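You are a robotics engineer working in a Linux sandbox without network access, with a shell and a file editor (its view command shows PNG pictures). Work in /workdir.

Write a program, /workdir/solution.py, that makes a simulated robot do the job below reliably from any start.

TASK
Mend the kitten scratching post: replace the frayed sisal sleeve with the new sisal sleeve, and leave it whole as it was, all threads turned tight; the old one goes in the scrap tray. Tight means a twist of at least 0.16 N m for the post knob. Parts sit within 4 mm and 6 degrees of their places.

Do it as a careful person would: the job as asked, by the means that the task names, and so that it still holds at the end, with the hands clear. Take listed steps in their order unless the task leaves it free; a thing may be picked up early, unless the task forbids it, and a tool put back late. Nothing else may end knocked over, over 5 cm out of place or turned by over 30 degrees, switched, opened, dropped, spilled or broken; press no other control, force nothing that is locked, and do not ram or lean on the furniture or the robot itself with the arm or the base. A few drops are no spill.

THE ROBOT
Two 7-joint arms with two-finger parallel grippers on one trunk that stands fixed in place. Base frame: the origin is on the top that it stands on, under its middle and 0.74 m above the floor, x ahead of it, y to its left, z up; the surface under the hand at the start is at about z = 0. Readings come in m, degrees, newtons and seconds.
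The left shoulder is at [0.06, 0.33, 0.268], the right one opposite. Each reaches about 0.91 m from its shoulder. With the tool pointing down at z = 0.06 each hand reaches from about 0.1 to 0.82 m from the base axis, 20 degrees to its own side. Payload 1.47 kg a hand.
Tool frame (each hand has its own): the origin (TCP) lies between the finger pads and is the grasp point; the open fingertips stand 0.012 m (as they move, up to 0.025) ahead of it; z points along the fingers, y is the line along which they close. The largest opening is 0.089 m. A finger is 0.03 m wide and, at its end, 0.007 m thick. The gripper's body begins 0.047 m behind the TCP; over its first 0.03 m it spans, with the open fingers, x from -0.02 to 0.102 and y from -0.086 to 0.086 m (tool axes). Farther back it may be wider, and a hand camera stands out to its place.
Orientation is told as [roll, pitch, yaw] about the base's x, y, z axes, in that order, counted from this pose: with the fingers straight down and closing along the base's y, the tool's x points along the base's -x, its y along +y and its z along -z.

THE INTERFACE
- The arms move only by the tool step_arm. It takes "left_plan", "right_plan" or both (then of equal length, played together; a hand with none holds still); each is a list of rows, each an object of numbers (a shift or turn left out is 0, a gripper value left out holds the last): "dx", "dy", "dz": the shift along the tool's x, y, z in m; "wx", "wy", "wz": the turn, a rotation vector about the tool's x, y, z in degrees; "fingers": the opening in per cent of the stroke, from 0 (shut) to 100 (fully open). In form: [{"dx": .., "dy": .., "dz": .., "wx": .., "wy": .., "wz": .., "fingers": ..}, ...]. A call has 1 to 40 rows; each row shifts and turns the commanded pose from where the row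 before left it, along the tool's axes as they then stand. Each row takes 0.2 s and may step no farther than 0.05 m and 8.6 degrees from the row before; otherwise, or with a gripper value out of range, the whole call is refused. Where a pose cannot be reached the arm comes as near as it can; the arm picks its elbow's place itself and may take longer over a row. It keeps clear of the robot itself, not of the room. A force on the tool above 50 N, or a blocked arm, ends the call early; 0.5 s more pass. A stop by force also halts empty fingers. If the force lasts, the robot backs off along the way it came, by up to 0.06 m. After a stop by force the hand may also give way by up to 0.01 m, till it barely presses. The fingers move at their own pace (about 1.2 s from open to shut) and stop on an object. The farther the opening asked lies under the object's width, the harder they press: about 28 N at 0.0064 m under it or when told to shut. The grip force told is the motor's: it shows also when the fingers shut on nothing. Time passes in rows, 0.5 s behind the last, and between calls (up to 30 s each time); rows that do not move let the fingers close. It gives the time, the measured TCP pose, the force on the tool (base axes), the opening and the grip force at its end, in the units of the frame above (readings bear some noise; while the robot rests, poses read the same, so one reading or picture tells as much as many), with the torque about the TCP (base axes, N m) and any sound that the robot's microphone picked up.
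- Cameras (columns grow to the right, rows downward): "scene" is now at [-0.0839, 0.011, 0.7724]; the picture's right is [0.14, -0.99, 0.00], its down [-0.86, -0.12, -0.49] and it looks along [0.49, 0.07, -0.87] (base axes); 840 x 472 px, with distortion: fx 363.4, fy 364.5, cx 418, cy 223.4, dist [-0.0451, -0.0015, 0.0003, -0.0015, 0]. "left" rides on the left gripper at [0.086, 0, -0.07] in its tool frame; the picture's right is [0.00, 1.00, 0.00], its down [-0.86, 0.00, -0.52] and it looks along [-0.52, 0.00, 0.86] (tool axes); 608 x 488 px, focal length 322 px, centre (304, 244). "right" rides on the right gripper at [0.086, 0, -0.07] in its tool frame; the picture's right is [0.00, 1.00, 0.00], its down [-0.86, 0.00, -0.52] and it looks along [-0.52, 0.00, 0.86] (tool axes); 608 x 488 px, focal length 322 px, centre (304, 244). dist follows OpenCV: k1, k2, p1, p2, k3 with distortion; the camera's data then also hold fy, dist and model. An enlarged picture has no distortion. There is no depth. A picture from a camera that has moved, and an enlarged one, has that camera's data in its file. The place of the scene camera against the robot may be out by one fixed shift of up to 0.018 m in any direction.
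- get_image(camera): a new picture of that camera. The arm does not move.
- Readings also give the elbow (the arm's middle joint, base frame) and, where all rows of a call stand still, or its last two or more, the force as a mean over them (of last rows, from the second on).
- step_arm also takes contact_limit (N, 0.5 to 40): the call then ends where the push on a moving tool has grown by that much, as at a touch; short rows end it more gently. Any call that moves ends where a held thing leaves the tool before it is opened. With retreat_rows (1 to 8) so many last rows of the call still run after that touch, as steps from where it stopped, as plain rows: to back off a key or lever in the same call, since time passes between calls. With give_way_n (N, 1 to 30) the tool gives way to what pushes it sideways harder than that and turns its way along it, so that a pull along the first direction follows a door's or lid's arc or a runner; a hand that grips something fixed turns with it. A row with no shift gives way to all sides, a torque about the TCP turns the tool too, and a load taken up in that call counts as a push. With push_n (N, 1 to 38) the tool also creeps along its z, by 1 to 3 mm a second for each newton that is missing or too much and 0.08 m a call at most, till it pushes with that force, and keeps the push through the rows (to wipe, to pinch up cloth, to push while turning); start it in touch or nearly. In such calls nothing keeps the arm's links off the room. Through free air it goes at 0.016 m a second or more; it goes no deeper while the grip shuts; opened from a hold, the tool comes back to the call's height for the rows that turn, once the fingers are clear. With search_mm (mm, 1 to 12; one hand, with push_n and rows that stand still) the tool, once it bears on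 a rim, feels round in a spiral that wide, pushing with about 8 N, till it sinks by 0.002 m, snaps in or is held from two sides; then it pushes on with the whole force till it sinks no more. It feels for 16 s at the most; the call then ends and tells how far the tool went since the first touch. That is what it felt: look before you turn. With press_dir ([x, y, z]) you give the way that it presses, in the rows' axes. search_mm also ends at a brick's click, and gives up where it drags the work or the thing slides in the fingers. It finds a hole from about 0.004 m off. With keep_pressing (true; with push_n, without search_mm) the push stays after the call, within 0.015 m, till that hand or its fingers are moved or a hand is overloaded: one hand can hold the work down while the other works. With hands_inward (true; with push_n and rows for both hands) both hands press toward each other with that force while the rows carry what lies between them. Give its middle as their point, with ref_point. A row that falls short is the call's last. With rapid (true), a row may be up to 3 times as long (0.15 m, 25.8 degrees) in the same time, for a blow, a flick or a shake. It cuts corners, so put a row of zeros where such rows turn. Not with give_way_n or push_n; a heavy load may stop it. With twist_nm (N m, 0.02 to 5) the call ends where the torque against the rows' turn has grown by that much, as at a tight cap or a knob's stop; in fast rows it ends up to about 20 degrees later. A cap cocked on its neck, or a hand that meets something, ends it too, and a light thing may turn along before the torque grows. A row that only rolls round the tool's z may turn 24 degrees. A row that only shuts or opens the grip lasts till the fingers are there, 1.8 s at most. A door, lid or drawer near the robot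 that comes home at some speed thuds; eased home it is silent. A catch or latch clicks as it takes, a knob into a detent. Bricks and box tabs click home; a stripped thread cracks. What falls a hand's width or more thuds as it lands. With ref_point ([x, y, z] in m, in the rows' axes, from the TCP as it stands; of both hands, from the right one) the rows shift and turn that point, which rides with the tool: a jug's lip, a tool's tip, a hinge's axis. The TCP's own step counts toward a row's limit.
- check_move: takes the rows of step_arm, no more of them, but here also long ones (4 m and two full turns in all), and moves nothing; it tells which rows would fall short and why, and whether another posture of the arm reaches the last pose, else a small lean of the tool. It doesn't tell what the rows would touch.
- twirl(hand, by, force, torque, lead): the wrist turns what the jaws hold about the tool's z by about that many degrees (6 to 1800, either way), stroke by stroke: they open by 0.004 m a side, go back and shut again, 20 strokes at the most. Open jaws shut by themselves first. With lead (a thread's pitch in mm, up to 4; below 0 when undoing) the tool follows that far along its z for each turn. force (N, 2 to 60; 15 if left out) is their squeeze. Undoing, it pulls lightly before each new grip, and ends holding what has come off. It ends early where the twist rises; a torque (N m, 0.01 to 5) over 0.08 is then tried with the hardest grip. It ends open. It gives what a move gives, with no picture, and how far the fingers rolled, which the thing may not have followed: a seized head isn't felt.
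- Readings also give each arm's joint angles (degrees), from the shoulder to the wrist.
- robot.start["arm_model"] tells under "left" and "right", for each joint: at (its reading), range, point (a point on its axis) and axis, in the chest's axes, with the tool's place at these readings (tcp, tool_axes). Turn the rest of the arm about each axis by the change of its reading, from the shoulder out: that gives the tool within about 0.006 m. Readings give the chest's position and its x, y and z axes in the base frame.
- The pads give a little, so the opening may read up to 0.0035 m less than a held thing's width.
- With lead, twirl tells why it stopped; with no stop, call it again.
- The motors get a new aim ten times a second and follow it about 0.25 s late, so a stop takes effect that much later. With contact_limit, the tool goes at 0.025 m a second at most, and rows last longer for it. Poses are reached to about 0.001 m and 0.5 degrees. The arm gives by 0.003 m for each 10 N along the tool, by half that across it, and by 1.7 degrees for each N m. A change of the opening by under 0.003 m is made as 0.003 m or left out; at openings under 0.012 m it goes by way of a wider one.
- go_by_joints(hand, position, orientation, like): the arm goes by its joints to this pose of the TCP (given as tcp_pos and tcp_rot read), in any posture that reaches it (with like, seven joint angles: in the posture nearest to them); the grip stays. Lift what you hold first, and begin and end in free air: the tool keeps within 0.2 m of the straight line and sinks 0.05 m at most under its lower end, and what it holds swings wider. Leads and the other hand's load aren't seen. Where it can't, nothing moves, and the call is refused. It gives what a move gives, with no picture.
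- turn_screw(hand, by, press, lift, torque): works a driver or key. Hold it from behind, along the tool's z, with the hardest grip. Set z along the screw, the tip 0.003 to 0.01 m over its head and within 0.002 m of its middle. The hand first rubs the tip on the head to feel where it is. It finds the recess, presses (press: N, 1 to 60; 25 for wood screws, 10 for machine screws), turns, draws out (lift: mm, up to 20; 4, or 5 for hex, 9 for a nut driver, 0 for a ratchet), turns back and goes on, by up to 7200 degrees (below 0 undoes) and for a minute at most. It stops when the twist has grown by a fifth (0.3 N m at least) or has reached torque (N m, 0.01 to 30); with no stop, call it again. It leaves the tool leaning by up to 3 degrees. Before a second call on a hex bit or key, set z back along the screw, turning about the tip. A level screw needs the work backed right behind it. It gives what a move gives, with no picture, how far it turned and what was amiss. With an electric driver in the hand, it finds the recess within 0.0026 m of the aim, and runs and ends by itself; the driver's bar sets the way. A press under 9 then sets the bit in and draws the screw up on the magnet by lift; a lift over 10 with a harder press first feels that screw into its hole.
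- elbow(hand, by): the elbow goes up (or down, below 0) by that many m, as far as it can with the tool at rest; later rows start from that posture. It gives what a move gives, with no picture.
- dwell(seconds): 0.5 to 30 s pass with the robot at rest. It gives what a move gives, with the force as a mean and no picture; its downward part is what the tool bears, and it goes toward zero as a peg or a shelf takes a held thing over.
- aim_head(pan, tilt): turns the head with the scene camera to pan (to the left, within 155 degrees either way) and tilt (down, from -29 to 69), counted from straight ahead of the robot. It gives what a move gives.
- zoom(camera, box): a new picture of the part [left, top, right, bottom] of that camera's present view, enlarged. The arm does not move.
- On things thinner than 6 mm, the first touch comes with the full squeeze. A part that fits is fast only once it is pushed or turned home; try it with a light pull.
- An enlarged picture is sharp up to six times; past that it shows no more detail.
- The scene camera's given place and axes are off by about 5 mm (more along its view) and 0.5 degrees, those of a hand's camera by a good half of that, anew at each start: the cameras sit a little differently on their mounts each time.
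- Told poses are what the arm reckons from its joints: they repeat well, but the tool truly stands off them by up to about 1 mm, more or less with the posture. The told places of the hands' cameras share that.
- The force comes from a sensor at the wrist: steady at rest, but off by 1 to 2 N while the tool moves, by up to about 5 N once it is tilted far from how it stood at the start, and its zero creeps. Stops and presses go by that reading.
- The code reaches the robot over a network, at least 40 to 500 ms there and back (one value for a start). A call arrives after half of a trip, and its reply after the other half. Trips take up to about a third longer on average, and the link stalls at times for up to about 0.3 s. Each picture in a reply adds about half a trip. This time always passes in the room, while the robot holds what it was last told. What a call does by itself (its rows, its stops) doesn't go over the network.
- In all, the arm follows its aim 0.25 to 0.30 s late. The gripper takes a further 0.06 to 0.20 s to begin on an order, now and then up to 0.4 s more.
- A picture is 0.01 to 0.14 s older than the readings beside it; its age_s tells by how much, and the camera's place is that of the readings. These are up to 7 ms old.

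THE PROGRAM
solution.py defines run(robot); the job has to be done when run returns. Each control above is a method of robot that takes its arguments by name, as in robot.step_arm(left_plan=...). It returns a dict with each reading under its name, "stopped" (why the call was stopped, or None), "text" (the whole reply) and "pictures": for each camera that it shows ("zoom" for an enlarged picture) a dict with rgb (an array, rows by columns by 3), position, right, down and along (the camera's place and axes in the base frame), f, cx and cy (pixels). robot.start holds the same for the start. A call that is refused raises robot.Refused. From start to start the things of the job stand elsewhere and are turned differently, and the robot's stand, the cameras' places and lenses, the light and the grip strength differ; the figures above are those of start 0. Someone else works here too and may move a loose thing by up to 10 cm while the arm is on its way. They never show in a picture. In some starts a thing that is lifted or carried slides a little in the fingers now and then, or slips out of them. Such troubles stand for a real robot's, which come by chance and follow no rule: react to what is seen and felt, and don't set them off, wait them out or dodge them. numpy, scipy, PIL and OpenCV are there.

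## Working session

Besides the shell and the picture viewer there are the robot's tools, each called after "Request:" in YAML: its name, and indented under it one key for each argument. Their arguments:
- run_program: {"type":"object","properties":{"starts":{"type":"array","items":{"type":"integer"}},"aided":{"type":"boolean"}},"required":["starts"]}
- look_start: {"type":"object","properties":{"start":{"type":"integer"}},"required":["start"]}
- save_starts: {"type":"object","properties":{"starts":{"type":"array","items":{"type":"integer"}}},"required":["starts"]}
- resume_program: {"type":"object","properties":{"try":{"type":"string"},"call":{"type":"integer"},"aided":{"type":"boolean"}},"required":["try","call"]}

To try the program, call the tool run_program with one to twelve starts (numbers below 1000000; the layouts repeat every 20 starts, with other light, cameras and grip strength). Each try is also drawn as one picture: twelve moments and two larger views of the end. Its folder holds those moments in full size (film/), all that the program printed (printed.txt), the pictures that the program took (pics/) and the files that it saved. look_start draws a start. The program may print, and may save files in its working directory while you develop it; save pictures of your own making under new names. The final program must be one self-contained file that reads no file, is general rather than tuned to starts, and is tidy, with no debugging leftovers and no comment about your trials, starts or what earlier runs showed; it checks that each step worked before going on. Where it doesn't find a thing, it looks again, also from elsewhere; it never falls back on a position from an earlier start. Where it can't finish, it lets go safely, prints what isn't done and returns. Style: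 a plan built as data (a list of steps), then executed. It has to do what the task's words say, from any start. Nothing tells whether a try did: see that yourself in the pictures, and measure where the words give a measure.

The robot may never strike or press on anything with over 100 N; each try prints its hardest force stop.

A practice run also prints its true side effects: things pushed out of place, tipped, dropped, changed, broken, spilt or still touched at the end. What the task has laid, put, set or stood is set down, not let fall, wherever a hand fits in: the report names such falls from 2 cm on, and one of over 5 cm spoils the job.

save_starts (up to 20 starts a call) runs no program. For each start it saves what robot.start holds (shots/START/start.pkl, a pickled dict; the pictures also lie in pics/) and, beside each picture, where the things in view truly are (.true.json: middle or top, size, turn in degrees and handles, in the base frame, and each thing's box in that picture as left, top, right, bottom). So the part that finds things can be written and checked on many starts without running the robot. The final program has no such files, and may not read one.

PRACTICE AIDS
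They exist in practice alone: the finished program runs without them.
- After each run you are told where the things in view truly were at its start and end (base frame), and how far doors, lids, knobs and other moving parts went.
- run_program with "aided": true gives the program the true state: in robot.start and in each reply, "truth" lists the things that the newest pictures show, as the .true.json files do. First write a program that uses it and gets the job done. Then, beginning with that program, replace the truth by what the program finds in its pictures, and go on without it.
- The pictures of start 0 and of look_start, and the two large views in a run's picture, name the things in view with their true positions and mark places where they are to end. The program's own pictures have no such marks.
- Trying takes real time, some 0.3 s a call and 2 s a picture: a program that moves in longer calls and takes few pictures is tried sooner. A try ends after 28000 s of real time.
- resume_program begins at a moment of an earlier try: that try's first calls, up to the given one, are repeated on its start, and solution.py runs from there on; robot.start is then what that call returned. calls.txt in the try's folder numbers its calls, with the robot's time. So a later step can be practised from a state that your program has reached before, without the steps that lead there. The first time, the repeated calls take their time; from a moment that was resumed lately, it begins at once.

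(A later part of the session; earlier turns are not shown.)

View /tmp/m.png

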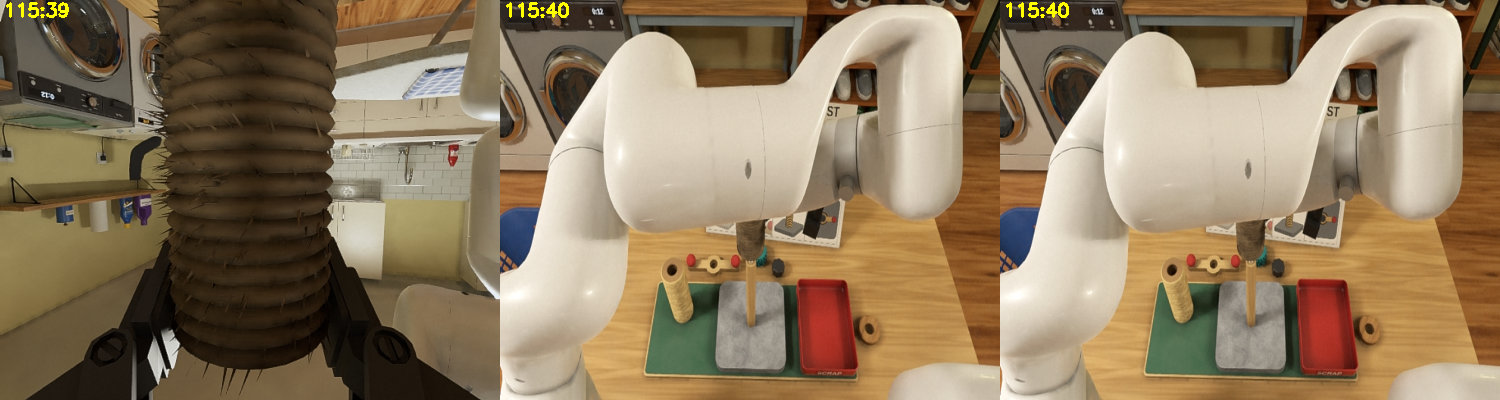

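```bash
cd /workdir && cat src/1_head.py src/2_arm.py
```

```text
"""Mend the kitten scratching post: swap its frayed sisal sleeve for the new one.

The post is a loose foot with a rod. On the rod sit, from below, the sleeve, an oak ring, a brush ring
and a toy arm; a knob on a threaded stud holds them. PLAN, at the end of this file, lists the steps.

Lengths are in metres and angles in degrees. A tool pose is [x, y, z, yaw, lean]: at lean 0 the fingers
point down, and above 0 they point toward the heading yaw, with the hand's camera beneath them.
"""
from contextlib import suppress
from dataclasses import dataclass
from functools import partial
from itertools import cycle

import cv2
import numpy as np
from scipy.optimize import least_squares
from scipy.spatial.transform import Rotation

# --------------------------------------------------------------------------------------------- things

ROD_RADIUS, ROD_TOP, STUD_TOP = 0.011, 0.242, 0.257
THREAD_PITCH_MM, THREAD_LENGTH = 1.25, 0.007
TIGHT_NM, LOOSEN_NM = 0.25, 0.6
STROKE = 0.089
TOUCH_N, SEAT_N, GIVE_WAY_N = 4.5, 9.0, 2.0

# Colours, as the ranges of log brightness, log(red / green) and log(blue / green).
RED = ((0, 9), (0.52, 9), (-9, 9))
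TEAL = ((0, 9), (-9, -0.25), (-0.27, 9))
GREEN_OR_GREY = ((0, 9), (-0.5, 0.15), (-9, 9))
GREY = ((4.1, 9), (-0.12, 0.2), (-0.26, 9))
WHITE = ((4.5, 9), (-0.12, 0.25), (-0.34, 9))
BLACK = ((0, 4.75), (-0.12, 0.24), (-0.42, 9))
BROWN = ((0, 5.2), (0.1, 0.5), (-0.56, -0.22))
WOOD = ((0, 9), (0.11, 0.55), (-9, -0.14))
STRAW = ((4.1, 9), (0.08, 0.42), (-9, -0.37))
NEUTRAL = (0.05, -0.09)     # the last two of these for white and grey things


@dataclass(frozen=True)
class Slab:
    """A thing with a rectangular ground plan. Its place is the middle of its top."""
    name: str
    colour: tuple
    half: tuple         # half its length and width
    corner: float       # radius of its corners
    top: float


@dataclass(frozen=True)
class Part:
    """A part of the post. Its place is the middle of its round body."""
    name: str
    colour: tuple
    width: float        # between the jaws
    radius: float       # of its rims
    bore: float = 0.0   # radius of its hole
    bevel: float = 0.0  # how far the rims lie back from its ends
    height: float = 0.0
    seat: float = 0.0   # z of its underside on the post
    grip: float = 0.0   # distance of the grasp point from its middle
    lean: float = 0.0   # of the hand that holds it upright


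BOARD = Slab("board", GREEN_OR_GREY, (0.272, 0.097), 0.018, 0.01)
FOOT = Slab("post's foot", GREY, (0.0903, 0.0903), 0.02, 0.032)
TRAY = Slab("scrap tray", RED, (0.092, 0.069), 0.012, 0.042)
LEAFLET = Slab("leaflet", WHITE, (0.211, 0.0965), 0.0, 0.265)
TRAY_FLOOR = 0.014
LEAFLET_RIDGE = 0.056   # how far behind its middle the leaflet's top edge stands
LEAFLET_HEM = 0.005     # z of its bottom edge

KNOB = Part("post knob", BLACK, 0.036, 0.0184, 0.0, 0.0033, 0.028, 0.243, 0.015)
TOY = Part("toy arm", RED, 0.046, 0.0234, 0.012, 0.0005, 0.015, 0.228, 0.018)
BRUSH = Part("brush ring", TEAL, 0.051, 0.0222, 0.0116, 0.0008, 0.03, 0.198, 0.012)
OAK = Part("oak ring", WOOD, 0.055, 0.0294, 0.0116, 0.0018, 0.016, 0.182, 0.0205)
OLD = Part("frayed sleeve", BROWN, 0.052, 0.028, 0.0115, 0.0005, 0.15, 0.032, 0.05, 65.0)
NEW = Part("new sleeve", STRAW, 0.052, 0.028, 0.0115, 0.0005, 0.15, 0.032, 0.05, 50.0)
SLEEVES = (OLD, NEW)
BALL = Part("toy ball", RED, 0.028, 0.014)
TOY_BALLS = np.array([[0.0662, 0, 0.0185], [-0.0662, 0, 0.0185]])
TOY_LENGTH, TOY_BAR_WIDTH = 0.16, 0.022
TOY_ON_SIDE = 121.0     # its tilt when it lies on both balls and the rim of its hub


class Trouble(Exception):
    """Something did not go as it should."""


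class Slipped(Trouble):
    """The held part has left the fingers."""


class NoWay(Trouble):
    """There is no clear route to a pose."""


# ------------------------------------------------------------------------------------------- geometry

def wrap(angle, period=360.0):
    """The angle brought to within half a period of zero."""
    return (angle + period / 2) % period - period / 2


def heading(yaw):
    yaw = np.radians(yaw)
    return np.stack([np.cos(yaw), np.sin(yaw)], -1)


def bearing(vector):
    return np.degrees(np.arctan2(vector[..., 1], vector[..., 0]))


def norm(vectors):
    return np.linalg.norm(vectors, axis=-1)


def unit(vectors):
    return vectors / np.maximum(norm(vectors), 1e-12)[..., None]


def grid(*values):
    """Rows with every combination of the values."""
    return np.stack(np.meshgrid(*values, indexing="ij"), -1).reshape(-1, len(values))


def pose(xy, z, yaw, lean=0.0):
    return np.array([xy[0], xy[1], z, yaw, lean], float)


def at_height(tool_pose, z):
    return pose(tool_pose, z, *tool_pose[3:])


def raised(tool_pose, by):
    return at_height(tool_pose, tool_pose[2] + by)


def tool_axes(yaw, lean):
    """The tool's axes, as columns in the base frame."""
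    yaw, lean = np.broadcast_arrays(np.radians(yaw), np.radians(lean))
    cy, sy, cl, sl = np.cos(yaw), np.sin(yaw), np.cos(lean), np.sin(lean)
    columns = [[-cl * cy, -cl * sy, -sl], [-sy, cy, 0 * cy], [sl * cy, sl * sy, -cl]]
    return np.stack([np.stack(column, -1) for column in columns], -1)


@dataclass(frozen=True, eq=False)
class Place:
    """A point with axes (as columns), or an array of such."""
    centre: np.ndarray
    axes: np.ndarray

    @classmethod
    def at(cls, xy, z, yaw=0.0, roll=0.0):
        """Rolled about its own x, which points along the heading yaw."""
        x, y, z, yaw, roll = np.broadcast_arrays(*np.asarray(xy, float).T, z, yaw, roll)
        turn = Rotation.from_euler("xz", np.stack([roll, yaw], -1), degrees=True)
        return cls(np.stack([x, y, z], -1), turn.as_matrix())

    @property
    def xy(self):
        return self.centre[..., :2]

    @property
    def z(self):
        return self.centre[..., 2]

    @property
    def axis(self):
        return self.axes[..., 2]

    @property
    def yaw(self):
        return bearing(self.axes[..., 0])

    @property
    def tilt(self):
        return np.degrees(np.arccos(np.clip(self.axis[..., 2], -1, 1)))

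    def __getitem__(self, index):
        return Place(self.centre[index], self.axes[index])

    def __matmul__(self, other):
        return Place(self.centre + (self.axes @ other.centre[..., None])[..., 0], self.axes @ other.axes)

    def inverse(self):
        return Place(-self.axes.T @ self.centre, self.axes.T)

    def points(self, local):
        return self.centre[..., None, :] + local @ np.swapaxes(self.axes, -1, -2)

    def balls(self, local):
        """Balls [x, y, z, radius] given in these axes."""
        return np.column_stack([self.points(local[:, :3]), local[:, 3]])


def half_height(part, axis):
    """How far the part's round body reaches under its middle, with its axis pointing this way."""
    return abs(axis[..., 2]) * part.height / 2 + norm(axis[..., :2]) * part.width / 2


def part_balls(part):
    """Balls [x, y, z, radius] that cover the part, in its own axes."""
    if part is TOY:
        ends = np.vstack([TOY_BALLS, TOY_BALLS * [1, 0, 0], TOY_BALLS * [0.6, 0, 0]])
        return np.vstack([np.insert(ends, 3, BALL.radius + 0.001, 1), [0, 0, 0, part.radius]])
    spread = max(part.height / 2 - 0.023, 0)
    return grid([0], [0], np.linspace(-spread, spread, 1 + int(spread / 0.015)), [part.width / 2 + 0.004])


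def corners(slab, place):
    return place.points(np.array([[1, 1, 0], [-1, 1, 0], [-1, -1, 0], [1, -1, 0]]) * [*slab.half, 0])


def block(xy, top, half=(0.0, 0.0), yaw=0.0, radius=0.0):
    """An upright obstacle on the table: a rectangle grown by a radius."""
    return [xy[0], xy[1], *heading(yaw), *half, radius, top]


def blocks_of(thing, place):
    """Blocks that cover the thing."""
    if isinstance(thing, Part):
        return [block((x, y), z + radius, radius=radius) for x, y, z, radius in place.balls(part_balls(thing))]
    if thing is TRAY:
        ends = corners(TRAY, place)
        return [block((a + b) / 2, TRAY.top, (norm(a - b) / 2, 0), bearing(a - b), 0.003)
                for a, b in zip(ends, np.roll(ends, 1, 0))]
    if thing is LEAFLET:
        steps = np.r_[np.arange(0, 0.5, 0.05), np.linspace(0.5, 1, 6)]
        return [block(place.xy + 0.075 * step * heading(place.yaw + 90), LEAFLET.top * top,
                      np.subtract(LEAFLET.half, (0, 0.075 * step)), place.yaw) for step, top in zip(steps, steps[1:])]
    return [block(place.xy, thing.top, thing.half, place.yaw)]


def outside(points, blocks):
    """How far each point lies outside the ground plan of each block (below 0: inside)."""
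    x, y, cos, sin, half_u, half_v, radius, _ = np.asarray(blocks).T
    dx, dy = points[..., 0, None] - x, points[..., 1, None] - y
    u, v = abs(dx * cos + dy * sin) - half_u, abs(dy * cos - dx * sin) - half_v
    return np.hypot(np.maximum(u, 0), np.maximum(v, 0)) + np.minimum(np.maximum(u, v), 0) - radius


def clearance(points, blocks):
    """The distance of each point from each block."""
    aside, above = outside(points, blocks), points[..., 2, None] - np.asarray(blocks)[:, 7]
    return np.hypot(np.maximum(aside, 0), np.maximum(above, 0)) + np.minimum(np.maximum(aside, above), 0)


# ----------------------------------------------------------------------------------------------- arms

class Link:
    """The robot and its latest readings."""

    def __init__(self, robot):
        self.robot, self.now = robot, robot.start

    def call(self, name, **arguments):
        try:
            reply = getattr(self.robot, name)(**arguments)
        except self.robot.Refused as refusal:
            raise Trouble(f"{name} was refused: {refusal}") from refusal
        if "left_tcp_pos" in reply:
            self.now = reply
        return reply


def finger_balls(opening):
    """Balls [x, y, z, radius] in the tool frame that cover the fingers and the palm."""
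    side = opening / 2 + 0.004
    finger = np.array([[0.006, side, 0.013, 0.006], [-0.006, side, 0.013, 0.006], [0, side + 0.003, -0.012, 0.014],
                       [0, side + 0.014, -0.05, 0.022]])
    return np.vstack([finger, finger * [1, -1, 1, 1], [0, 0, -0.068, 0.021]])


class Arm:
    """One arm: its kinematics, the rehearsal of routes, and checked moves."""

    # Balls in the tool frame that cover the hand behind its fingers, with the camera.
    HAND = np.array([[0, 0.045, -0.09, 0.03], [0, -0.045, -0.09, 0.03], [0, 0, -0.118, 0.04], [0, 0, -0.16, 0.045],
                     [0, 0, -0.205, 0.045], [0, 0, -0.25, 0.05], [0.092, 0, -0.08, 0.026], [0.06, 0, -0.11, 0.018]])
    LINK_RADIUS = 0.07
    FULL_STRETCH = 0.645    # from shoulder to wrist
    # The least x and z of a route's middle stretch, and the share of the way before and after that stretch.
    DETOURS = [(-1, 0, 0.3), (-1, 0.2, 0), (-1, 0.33, 0), (-1, 0.42, 0), (0.25, 0.33, 0.3), (0.3, 0.45, 0.2)]

    def __init__(self, link, side):
        self.link, self.side = link, side
        model, chest = link.robot.start["arm_model"][side], np.array(link.now["chest position"])
        self.zero, self.limits = np.radians(model["at"]), np.radians(model["range"])
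        self.limits[5, 0] = np.radians(4)   # a straight wrist can't follow a route
        self.points, self.axes = np.array(model["point"]) + chest, unit(np.array(model["axis"]))
        self.home = Place(np.array(model["tcp"]) + chest, np.array(model["tool_axes"]).T)
        self.shoulder = self.points[0, :2]
        self.aim = self.tool
        self.way_back = []      # the route by which it came

    def reading(self, name):
        return np.array(self.link.now[f"{self.side}_{name}"], float)

    @property
    def joints(self):
        return np.radians(self.reading("joint angles"))[None]

    @property
    def tool(self):
        """The tool's place as it is read."""
        turn = Rotation.from_euler("xyz", self.reading("tcp_rot"), degrees=True).as_matrix()
        return Place(self.reading("tcp_pos"), turn @ np.diag([-1.0, 1.0, -1.0]))

    @property
    def pose(self):
        """The pose that the arm was last told to hold."""
        yaw = bearing(self.aim.axes[:, 1]) - 90
        lean = np.degrees(np.arctan2(self.aim.axis[:2] @ heading(yaw), -self.aim.axis[2]))
        rolled = -np.sign(self.axes[6] @ self.home.axis) * self.reading("joint angles")[6]
        expected = self.easy_yaw(self.aim.xy) + rolled
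        return pose(self.aim.xy, self.aim.z, expected + wrap(yaw - expected), lean)

    def easy_yaw(self, xy):
        """The yaw at which the wrist is in the middle of its range over this place."""
        return bearing(np.asarray(xy)[..., :2] - self.shoulder) + 180

    def unwound(self, poses):
        """The poses with their yaw counted so that the wrist need not pass its stop."""
        poses = np.array(poses, float)
        easy = self.easy_yaw(poses)
        poses[..., 3] = easy + wrap(poses[..., 3] - easy)
        return poses

    def forward(self, joints):
        """Points and axes of the joints, and the tool's place, for rows of joint angles."""
        turn, shift = np.tile(np.eye(3), (len(joints), 1, 1)), np.zeros((len(joints), 3))
        points, axes = [], []
        for point, axis, angles in zip(self.points, self.axes, (joints - self.zero).T):
            points.append(turn @ point + shift)
            axes.append(turn @ axis)
            turn = turn @ Rotation.from_rotvec(angles[:, None] * axis).as_matrix()
            shift = points[-1] - turn @ point
        return np.stack(points, 1), np.stack(axes, 1), Place(shift, turn) @ self.home

    def balls(self, joints, front):
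        """Centres and radii of the front balls (fingers and load), then of balls that cover hand and forearm."""
        points, _, tool = self.forward(joints)
        hand = np.vstack([front, self.HAND])
        share = np.linspace(0, 1, 5)[:, None]
        forearm = points[:, None, 5] * (1 - share) + points[:, None, 3] * share
        return np.concatenate([tool.points(hand[:, :3]), forearm], 1), np.r_[hand[:, 3], [self.LINK_RADIUS] * 5]

    def body(self):
        """Balls that cover the whole arm as it stands."""
        centres, radii = self.balls(self.joints, finger_balls(self.reading("width")))
        points = self.forward(self.joints)[0][0]
        upper = np.vstack([np.linspace([*self.shoulder, 0.05], points[1], 5), np.linspace(points[1], points[3], 6)])
        shoulder = [*points[1], 0.09]
        return np.vstack([np.column_stack([centres[0], radii]), np.insert(upper, 3, self.LINK_RADIUS, 1), shoulder])

    def follow(self, joints, poses):
        """The least change of the joints that brings the tool to nearby poses, and how far that stretches the arm."""
        wanted = tool_axes(poses[:, 3], poses[:, 4])
        for _ in range(3):
            points, axes, tool = self.forward(joints)
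            askew = Rotation.from_matrix(wanted @ tool.axes.transpose(0, 2, 1)).as_rotvec()
            error = np.hstack([poses[:, :3] - tool.centre, askew])
            effect = np.concatenate([np.cross(axes, tool.centre[:, None] - points), axes], 2)
            damped = effect.transpose(0, 2, 1) @ effect + 1e-3 * np.eye(6)
            joints = joints + np.clip(effect @ np.linalg.solve(damped, error[..., None]), -0.5, 0.5)[..., 0]
        return joints, np.where(norm(error[:, :3]) < 0.02, norm(points[:, 5] - points[:, 1]), self.FULL_STRETCH)

    def rehearse(self, routes, front, blocks, other=None, squeeze=0.0):
        """A cost for each route, by its nearness to obstacles and joint stops; infinite where it can't be taken.

        On an upright leg the front balls may come near the table and whatever stands right beneath the tool.
        The last leg is gone by feel, and may come closer to obstacles by squeeze.
        """
        routes, blocks = self.unwound(routes), np.array(blocks)
        joints, start = np.tile(self.joints, (len(routes), 1)), np.tile(self.pose, (len(routes), 1))
        others = other.body() if other else None
        gaps, margins, length = [], [], 0
        for end, leeway in zip(routes.transpose(1, 0, 2), squeeze * np.eye(routes.shape[1])[-1]):
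            upright = norm((end - start)[:, None, :2]) < 0.02
            beneath = (blocks[:, -1] < end[:, 2:3] + 0.04) | (norm(end[:, None, :2] - blocks[:, :2]) < 0.016)
            waived = upright & np.insert(beneath & (outside(end, blocks) < 0.005), 0, True, 1)
            steps = int(np.max(abs(end - start) / [0.025, 0.025, 0.03, 15, 15])) + 1
            for share in np.linspace(0, 1, steps + 1)[1:]:
                joints, stretch = self.follow(joints, start + share * (end - start))
                centres, radii = self.balls(joints, front)
                gap = np.dstack([centres[..., 2], clearance(centres, blocks) + leeway])
                if gaps:
                    gap[:, :len(front)] += waived[:, None]
                gap = gap.min(2)
                if other:
                    gap = np.minimum(gap, (norm(centres[:, :, None] - others[:, :3]) - others[:, 3]).min(-1))
                gaps.append(gap - radii)
                to_stops = np.degrees(np.minimum(joints - self.limits[:, 0], self.limits[:, 1] - joints))
                margins.append(np.column_stack([to_stops, 500 * (self.FULL_STRETCH - stretch)]))
            length = length + norm((end - start) / [1, 1, 1, 600, 600])
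            start = end
        gap, margin = np.min(gaps[1:], 0), np.min(margins, 0)
        cost = np.exp(-gap / 0.015).sum(1) + 3 * np.exp(-np.maximum(margin, 0) / 20).sum(1) + 0.6 * length
        possible = (gap > np.minimum(0.002, gaps[0] - 0.002)).all(1) & (margin > np.minimum(4, margins[0] - 1)).all(1)
        return np.where(possible, cost, np.inf)

    def routes(self, goals, rise):
        """Ways to each goal that end with a descent by rise: direct, or by a stretch that is higher and farther out."""
        here, routes = self.pose, []
        for goal in self.unwound(goals):
            entry = raised(goal, rise)
            for least_x, least_z, inset in self.DETOURS:
                middle = np.array([here + inset * (entry - here), entry + inset * (here - entry)])
                middle[:, [0, 2]] = np.maximum(middle[:, [0, 2]], [least_x, least_z])
                routes.append([here, *middle, entry, goal])
        return np.array(routes)

    def rows(self, poses):
        """The rows that lead from the commanded pose through these poses."""
        rows, before = [], self.aim
        for target in poses:
            after = Place(target[:3], tool_axes(*target[3:]))
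            step = before.inverse() @ after
            numbers = np.r_[step.centre, Rotation.from_matrix(step.axes).as_rotvec(degrees=True)]
            rows.append(dict(zip(("dx", "dy", "dz", "wx", "wy", "wz"), numbers.tolist())))
            before = after
        return rows

    def path(self, route, stride, turn, ease):
        """Poses along the route, at most a stride and a turn apart; with ease, each leg starts and ends slowly."""
        poses, start = [], self.pose
        for end in self.unwound(np.reshape(route, (-1, 5))):
            if norm(end[:2] - start[:2]) < 0.05 and abs(wrap(end[3] - start[3])) < 30:
                end[3] = start[3] + wrap(end[3] - start[3])
            length = max(norm(end[:3] - start[:3]) / stride, norm(end[3:] - start[3:]) / turn, 0.1)
            ramp = [1 / 3, 2 / 3] if ease and length > 2 else [1 / 2] if ease and length > 0.5 else []
            paces = np.array(ramp + [1] * int(np.ceil(length - len(ramp))) + ramp[::-1])
            poses += [start + share * (end - start) for share in np.cumsum(paces) / paces.sum()]
            start = end
        return poses

    def can_take(self, route):
        """Whether the robot itself finds the route within its reach."""
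        rows = self.rows(self.path(route, 0.2, 60, ease=False))
        try:
            return "would fall short" not in self.link.call("check_move", **{f"{self.side}_plan": rows})["text"]
        except Trouble:
            return False

    def act(self, name, **arguments):
        """A call after which the commanded pose is known only from the readings; gives why it stopped."""
        stopped = self.link.call(name, **arguments)["stopped"] or ""
        self.aim = self.tool
        return stopped

    def move(self, *route, speed=0.2, opening=None, touch=None, give_way=None):
        """Go through the route. With touch (N), end at a contact and tell whether there was one."""
        poses = self.path(route, 0.2 * speed, 8.0, ease=touch is None)
        options = {name: force for name, force in (("contact_limit", touch), ("give_way_n", give_way)) if force}
        for first in range(0, len(poses), 40):
            batch, start = poses[first:first + 40], self.aim
            rows = self.rows(batch)
            if opening is not None:
                rows[0]["fingers"] = min(100.0, 100 * opening / STROKE)
            stopped = self.act("step_arm", **{f"{self.side}_plan": rows}, **options)
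            if "left the tool" in stopped:
                raise Slipped("the part has left the fingers")
            if touch and "as was asked" in stopped:
                return True
            if stopped:
                raise Trouble(f"the {self.side} arm {stopped}")
            if not give_way:
                self.arrive(Place(batch[-1][:3], tool_axes(*batch[-1][3:])), norm(batch[-1][:3] - start.centre))
        return False

    def arrive(self, wanted, way):
        """Check that the tool is where it was sent; only what exceeds the arm's slack counts as a change of aim."""
        off, askew = self.tool.centre - wanted.centre, Rotation.from_matrix(wanted.axes.T @ self.tool.axes).as_rotvec()
        if norm(off) > 0.004 + 0.01 * way or norm(askew) > np.radians(2):
            raise Trouble(f"the {self.side} arm fell short of its pose")
        share = max(0.25, 1 - 0.0006 / max(norm(off), 0.0006))
        self.aim = Place(wanted.centre + share * off, wanted.axes @ Rotation.from_rotvec(0.25 * askew).as_matrix())

    @property
    def twisted(self):
        """Whether the upper arm or the forearm has rolled round toward its stop."""
        return abs(self.reading("joint angles")[[2, 4]]).max() > 110

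    def untwist(self):
        """Take the plainest posture for the present pose, which has to be in free air."""
        angles = self.reading("joint angles")
        plain = [wrap(angles[0] + angles[2]), 0.0, 0.0, 90.0, 0.0, 90.0, 0.0]
        self.act("go_by_joints", hand=self.side, position=self.reading("tcp_pos").tolist(),
                 orientation=self.reading("tcp_rot").tolist(), like=np.array(plain).tolist())

    def fingers(self, opening):
        """Drive the jaws to this opening."""
        rows = [{"fingers": min(100.0, 100 * opening / STROKE)}]
        if self.link.call("step_arm", **{f"{self.side}_plan": rows})["stopped"]:
            self.aim = self.tool
```

```bash
cd /workdir && wc -l src/*.py && sed -n 1,380p src/5_job.py
```

```text
  248 src/1_head.py
  250 src/2_arm.py
  418 src/3_vision.py
  395 src/4_bench.py
  675 src/5_job.py
 1986 total
# ------------------------------------------------------------------------------------------------ job

LEAST_LEAN = -40.0
VIEWING_LEAN = 50.0     # beyond it the hand's camera looks over what stands beneath the fingers
FINGER_TIP = np.array([0.015, 0.0, 0.026])      # its corner in the tool frame
OTHER_LEANS = (0, -20, 15, -40, 30)
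WIDE, NARROW = 0.028, 0.014     # how much wider than a part the fingers open
# For ever tighter places: that margin, the other leans to try, and how much closer than usual the hand may come.
TIGHTER = [(WIDE, (), 0.0), (NARROW, (), 0.0), (NARROW, OTHER_LEANS, 0.003), (0.01, OTHER_LEANS, 0.01),
           (0.01, OTHER_LEANS, 0.02)]
PROBES = [np.zeros(2)] + [size * heading(angle) for size, count in ((1.0, 6), (1.85, 12))
                          for angle in sorted(np.arange(count) * 360 / count, key=lambda angle: abs(wrap(angle, 180)))]


def most_lean(part):
    """Beyond this lean the hand's camera would meet the table beside the part."""
    return max(30.0, part.lean + 15)


def rod_rise(part):
    """How far over its seat a part is clear of the stud."""
    return STUD_TOP + (0.04 if part.lean else 0.03) - part.seat


def viewing_rise(part):
    """From how far over its grasp pose the hand's camera has a good view of the part."""
    return 0.1 if part in SLEEVES else 0.075


def levelled(part, place, floor):
    """The place that the part settles into on a level floor."""
    axis = unit(place.axis * ([0, 0, 1] if abs(place.axis[2]) > 0.7 else [1, 1, 0]))
    turn = Rotation.from_rotvec(np.cross(place.axis, axis)).as_matrix()
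    return Place(np.r_[place.xy, floor + half_height(part, axis)], turn @ place.axes)


def lies_level(place):
    return abs(wrap(place.tilt, 90)) < 3


def grasp_point(part, place, axis, yaw, lean):
    """Where to hold the part: a sleeve near its end, a squat part with the fingertips, which keep off the ground."""
    if part in SLEEVES:
        return place.centre + part.grip * axis
    tool = tool_axes(yaw, lean)
    point = place.centre - (part.grip if lies_level(place) else min(part.grip, 0.014)) * tool[:, 2]
    if lean:
        point[2] = max(point[2], place.z - half_height(part, axis) + FINGER_TIP @ abs(tool[2]))
    return point


def grasps(part, place, other_leans=()):
    """Tool poses at which to take the part, each followed by the lean that would then hold it upright.

    The other leans are for tight places; with them, a lying sleeve is held less deep.
    """
    options = []
    ends = [place.axis] if part in (KNOB, TOY) else [axis for axis in (place.axis, -place.axis) if axis[2] > -0.4]
    for axis in ends:
        if part is TOY:
            yaws = place.yaw + np.array([0, 180])
        elif norm(axis[:2]) < 0.1:
            yaws = place.yaw + np.arange(0, 360, 18 if other_leans else 45 if part is KNOB else 36)
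        else:
            yaws = bearing(axis) + np.array([0, 180])
        for yaw in yaws:
            slope = wrap(np.degrees(np.arctan2(axis[:2] @ heading(yaw), axis[2])) - 30) + 30
            for other, lean in enumerate((np.clip(part.lean - slope, LEAST_LEAN, most_lean(part)), *other_leans)):
                shallow = 0.012 if other and part in SLEEVES and axis[2] < 0.4 else 0.0
                options.append([*grasp_point(part, place, axis, yaw, lean) + [0, 0, shallow], yaw, lean, lean + slope])
    return np.array(options)


def pinches(part, place):
    """Tool poses at which to pinch a part in a tight place: the toy arm at an end, one on its side by its faces."""
    if part is TOY:
        points, yaws = place.points(TOY_BALLS * [1, 0, 0.7]), place.yaw + np.array([0, 25, -25])
    elif part.height < STROKE and abs(place.axis[2]) < 0.7:
        upward = unit([0, 0, 1] - place.axis[2] * place.axis)
        points, yaws = [place.centre + part.radius / 2 * upward], bearing(place.axis) + np.array([90])
    else:
        return np.zeros((0, 5))
    return np.array([[*(point - 0.016 * tool_axes(yaw, lean)[:, 2]), yaw, lean]
                     for point in points for yaw, lean in grid(np.r_[yaws, yaws + 180], OTHER_LEANS[:3])])


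def unlikeness(poses, other):
    """How much the poses differ from another one; up to 1 is little."""
    return norm(wrap(poses[:, :5] - other) / [0.015, 0.015, 0.015, 15, 15])


class Job:
    """The skills that the steps of the plan use. One arm works at a time while the other one rests."""

    def __init__(self, robot):
        link = Link(robot)
        self.arm, self.other = Arm(link, "right"), Arm(link, "left")
        self.bench = Bench(link, [self.arm, self.other])
        self.held = None        # the part in the fingers
        self.grasp = None       # its place in the tool frame
        self.grip_width = 0.0   # the opening that it leaves them
        self.first_sight = None  # its place, and the hand's view of it, when the jaws had shut
        self.tried = []         # grasp poses tried since a part was last lifted

    # ---- moving about

    def front(self, opening=None):
        """Balls in the tool frame that cover the fingers and what they hold."""
        if self.held:
            return np.vstack([finger_balls(self.held.width + NARROW), self.grasp.balls(part_balls(self.held))])
        return finger_balls(opening or self.arm.reading("width"))

    def travel(self, goals, rise=0.0, opening=None, drawbacks=0.0, spare=0.0, squeeze=0.0):
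        """Go to a pose by rise over the goal that is best, by its route and its drawback; gives that goal.

        A part is carried on a way that is short and low.
        """
        routes = self.arm.routes(goals, rise)
        costs = self.arm.rehearse(routes, self.front(opening), self.bench.blocks(spare), self.other, squeeze)
        if self.held:
            costs += (norm(np.diff(routes[..., :3], axis=1)) * (2 + 5 * (routes[:, 1:, 2] + routes[:, :-1, 2]))).sum(1)
        costs += np.repeat(drawbacks + 0.3 * RANDOM.random(len(goals)), len(Arm.DETOURS))
        for _ in range(20):
            best = np.argmin(costs)
            if not np.isfinite(costs[best]):
                break
            if self.arm.can_take(routes[best]):
                self.arm.way_back = []
                self.arm.move(*routes[best, 1:-1], speed=0.15 if self.held else 0.22, opening=opening)
                self.arm.way_back = routes[best, -2::-1]
                return routes[best, -1]
            costs[(routes[:, -1] == routes[best, -1]).all(1)] += 1
            costs[best] = np.inf
        raise NoWay(f"the {self.arm.side} arm has no clear way")

    def rest(self):
        """Take the working arm aside, out of the other's way and of the scene camera's view."""
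        places = [self.arm.shoulder + 0.38 * heading(angle * np.sign(self.arm.shoulder[1])) for angle in (50, 60)]
        if norm(self.arm.aim.xy - places).min() > 0.01:
            goals = [pose(xy, 0.48, self.arm.easy_yaw(xy)) for xy in places]
            try:
                self.travel(goals)
            except NoWay:
                way_back, self.arm.way_back = self.arm.way_back, []
                self.arm.move(*way_back, speed=0.1)
                self.travel(goals)
        if self.arm.twisted:
            self.arm.untwist()

    def change_arms(self):
        self.rest()
        self.arm, self.other = self.other, self.arm

    def efforts(self, arm, goals, rise, opening, spare=0.0, squeeze=0.0):
        """For each goal, the cost of this arm's best route to it with an empty hand."""
        costs = arm.rehearse(arm.routes(goals, rise), finger_balls(opening), self.bench.blocks(spare), squeeze=squeeze)
        return costs.reshape(len(goals), -1).min(1)

    def reach(self, goals, rise=0.0, opening=STROKE, onward=None, drawbacks=0.0, squeeze=0.0):
        """Like travel, with the arm that better suits the goals and the onward poses that are to follow."""
        if self.arm.twisted:
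            self.rest()
        costs, extras = {self.arm: 0.0, self.other: 0.5}, {}
        for arm in costs:
            extras[arm] = drawbacks
            if onward:
                turns = abs(arm.unwound(goals)[:, 3:4] - arm.unwound(onward)[:, 3])
                going_on = self.efforts(arm, onward, 0.2, opening) + (turns / 110) ** 2
                extras[arm] = drawbacks + going_on.min(1, initial=50)
            costs[arm] += (self.efforts(arm, goals, rise, opening, squeeze=squeeze) + extras[arm]).min()
        for arm in sorted(costs, key=costs.get):
            if np.isfinite(costs[arm]):
                if arm is not self.arm:
                    self.change_arms()
                try:
                    return self.travel(goals, rise, opening, extras[arm], squeeze=squeeze)
                except NoWay:
                    continue
        raise NoWay("neither arm has a clear way")

    def lower(self, goal, beyond=0.0, speed=0.025):
        """Go down to the goal, and by beyond past it, or until a touch; gives how far over the goal that ends."""
        self.arm.move(raised(goal, -beyond), speed=speed, touch=TOUCH_N)
        return self.arm.aim.z - goal[2]

    def slide(self, z, speed):
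        """Let the held part down along the rod, giving way sideways, to z or till it rests; gives the way left."""
        for _ in range(6):
            before = self.arm.aim.z
            touched = self.arm.move(at_height(self.arm.pose, z), speed=speed, touch=SEAT_N, give_way=GIVE_WAY_N)
            if not touched or before - self.arm.aim.z < 0.0015:
                break
        return self.arm.aim.z - z

    def rise(self, least=0.0):
        """Go straight up until the fingers and their load are over whatever stands beneath them."""
        front, blocks = self.front(), self.bench.blocks()
        lowest = (self.arm.aim.points(front[:, :3])[:, 2] - front[:, 3]).min()
        top = blocks[outside(self.arm.aim.centre, blocks) < 0.02, -1].max(initial=TRAY.top)
        way = max(top + (0.032 if self.held in SLEEVES else 0.012) - lowest, least)
        if way > 0.002:
            self.arm.move(raised(self.arm.pose, way), speed=0.06)

    def hover(self, goal):
        """Shift, at the present height, to right over the goal."""
        self.arm.move(at_height(goal, self.arm.aim.z), speed=0.06)

    # ---- looking

    def look_over(self):
        self.bench.look_over(self.arm, self.arm.tool.balls(self.front()))

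    def confirm(self, part):
        """With the hand over the part, see where it is; a round part on the rod is wherever the post is."""
        if part in self.bench.stack:
            self.look_over()
            if part is not TOY and self.bench.places[part].tilt < 1:
                return True
        elif self.arm.pose[4] > VIEWING_LEAN + 8 and lies_level(self.bench.places[part]):
            self.arm.move([*self.arm.pose[:4], VIEWING_LEAN], speed=0.06)
        return self.bench.confirm(part, self.arm)

    def find(self, part):
        """A part whose place is not known is looked for from more and more sides."""
        if part in self.bench.places:
            return
        self.rest()
        views, finds = [self.bench.eyes.scene()], []
        for xy in self.bench.lookouts(part):
            try:
                self.reach([pose(xy, 0.36 + self.bench.overhang, yaw, -20) for yaw in range(0, 360, 30)])
            except NoWay:
                continue
            views.append(self.bench.eyes.hand(self.arm))
            if finds:
                self.look_over()
            if len(views) > 2:
                finds.append(self.bench.search(part, views, xy))
            if best_of(finds)[1] > SURE:
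                break
        place, score = best_of(finds)
        if score < LIKELY / 2:
            self.bench.doubts.clear()
            raise Trouble(f"the {part.name} is nowhere to be seen")
        self.bench.note(part, place)
        self.bench.overhang = 0.0

    # ---- taking parts up

    def tries(self, goals):
        """How often each grasp pose has been tried."""
        return sum((unlikeness(goals, tried) < 1.5 for tried in self.tried), np.zeros(len(goals)))

    def reach_over(self, part, onward):
        """Bring a hand over the part; gives the grasp pose.

        In a tight place the fingers open less, the hand leans any way, and it may come closer to low things.
        """
        place, on_post, rise = self.bench.places[part], part in self.bench.stack, viewing_rise(part)
        if on_post:
            rise = max(rod_rise(part) + self.bench.seat(part).z - place.z, min(rod_rise(part), rise))
        for margin, leans, squeeze in TIGHTER:
            if leans:
                self.rest()
            goals = grasps(part, place, () if on_post else leans)[:, :5]
            if leans or self.tries(goals).max() < 2:
                with suppress(NoWay):
                    return self.reach(goals, rise, part.width + margin, onward, 10 * self.tries(goals), squeeze=squeeze)
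        print('  NOWAY', part.name)  # DEV
        raise NoWay(f"no hand gets at the {part.name}")

    def get_round(self, part, goal):
        """Lower the open fingers round the part; tells whether they got there.

        From the second try on they give way to what they meet, and so wedge in beside a part that lies against it.
        """
        left = self.lower(goal)
        if part in self.bench.stack:
            return left < 0.005
        if 0.005 <= left < part.width and len(self.tried) > 1:
            left = self.slide(goal[2], 0.01)
            print('  WEDGE', part.name, round(1000 * (self.arm.aim.z - goal[2])), np.round(1000 * (self.arm.aim.xy - goal[:2])))  # DEV
        return left < 0.005 and self.bench.stays(part, self.arm)

    def close_in(self, part, goal, kind):
        """From over the goal, look again and go down round the part; gives the grasp of this kind, if it got there."""
        self.tried.append(goal)
        if self.confirm(part):
            options = kind(part, self.bench.places[part])
            changes = unlikeness(options, goal)
            if (changes < 1).any():
                option = options[np.argmin(changes)]
                self.hover(option[:5])
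                if self.get_round(part, option[:5]):
                    return option
                self.rise(0.05)
        return None

    def approach(self, part, onward=None):
        """Put the open fingers round the part; gives the lean at which they would hold it upright."""
        for failures in range(7):
            self.find(part)
            if failures == 3 and self.pull_clear(part):
                continue
            try:
                if part is TOY and self.bench.places[part].tilt > 50:
                    self.tip_over()
                    continue
                option = self.close_in(part, self.reach_over(part, onward), partial(grasps, other_leans=OTHER_LEANS))
                if option is not None:
                    return option[5]
            except NoWay:
                if not self.pull_clear(part):
                    self.bench.doubt(part)
        if part in self.bench.places:
            self.bench.doubt(part)
        raise Trouble(f"the fingers do not get round the {part.name}")

    def tip_over(self):
        """Push the toy arm over: from its balls onto its side, or from its side onto its underside."""
        place = self.bench.places[TOY]
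        ways = heading(place.yaw + np.array([90, -90]))
        room = outside(place.xy + 0.08 * ways, self.bench.blocks()).min(1)
        away = ways[np.argmax(room if place.tilt > 170 else -ways @ place.axis[:2])]
        z = place.z - depth_of(TOY, place) + 0.058
        goals = np.array([pose(place.xy - 0.042 * away, z, place.yaw + turn) for turn in (0, 180)])
        if min(abs(place.tilt - TOY_ON_SIDE), 180 - place.tilt) > 10 or self.tries(goals).any():
            raise NoWay(f"the {TOY.name} has no room to tip over")
        goal = self.reach(goals, 0.05, 0.013, squeeze=0.004)
        self.tried.append(goal)
        self.bench.forget(TOY)
        if self.lower(goal) < 0.004:
            self.arm.move(pose(place.xy + 0.025 * away, *goal[2:]), speed=0.02, touch=TOUCH_N)
        self.rise(0.05)

    def pull_clear(self, part):
        """Pinch a part that lies in a tight place and put it down on a free spot; tells whether a hand got at it."""
        goals, width = pinches(part, self.bench.places[part]), 0.036 if part is TOY else part.height
        if not len(goals) or part in self.bench.stack:
            return False
        for margin, _, squeeze in TIGHTER:
            with suppress(NoWay):
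                goal = self.reach(goals, viewing_rise(part), width + margin, None, 10 * self.tries(goals), squeeze)
                break
        else:
            print('  NOPINCH', part.name)  # DEV
            return False
        print('  PINCH', part.name)  # DEV
        if self.close_in(part, goal, pinches) is not None:
            self.arm.fingers(0.0)
            self.hold(part, self.arm.tool.inverse() @ self.bench.doubt(part), max(self.arm.reading("width"), 0.015))
            spots = self.bench.free_spots(part, self.turned(0.0, goal[4]))
            goals = [at_height(self.carrying(spot[:2], 0.0, spot[2], goal[4]), 0.02) for spot in spots]
            self.lower(self.travel(goals, 0.08, drawbacks=20 * spots[:, 3], spare=0.015))
            self.release(self.arm.aim @ self.grasp)
        return True

    def check_grip(self):
        if abs(self.arm.reading("width") - self.grip_width) > 0.0045 or self.arm.reading("grasp_force") < 8:
            raise Slipped(f"the fingers do not hold the {self.held.name}")

    def hold(self, part, grasp, width):
        """Lift the part that the fingers have shut on, at this width and with this place in the tool frame."""
        self.held, self.grasp, self.grip_width = part, grasp, width
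        self.check_grip()
        self.bench.doubts.clear()
        self.first_sight = self.arm.tool @ grasp, self.bench.eyes.hand(self.arm)
        self.rise()

    def lift(self, part, upright):
        """Lift the part, which the fingers have taken across its round body."""
        place = self.bench.doubt(part)
        turn = place.yaw - self.arm.pose[3] if part is TOY else 0.0
        axes = tool_axes(0.0, upright).T @ Place.at((0, 0), 0, turn).axes
        self.hold(part, Place((self.arm.tool.inverse() @ place).centre * [1, 0, 1], axes), part.width + 0.001)
        self.check_hold()
        self.rise()
        self.tried.clear()

    def check_hold(self):
```

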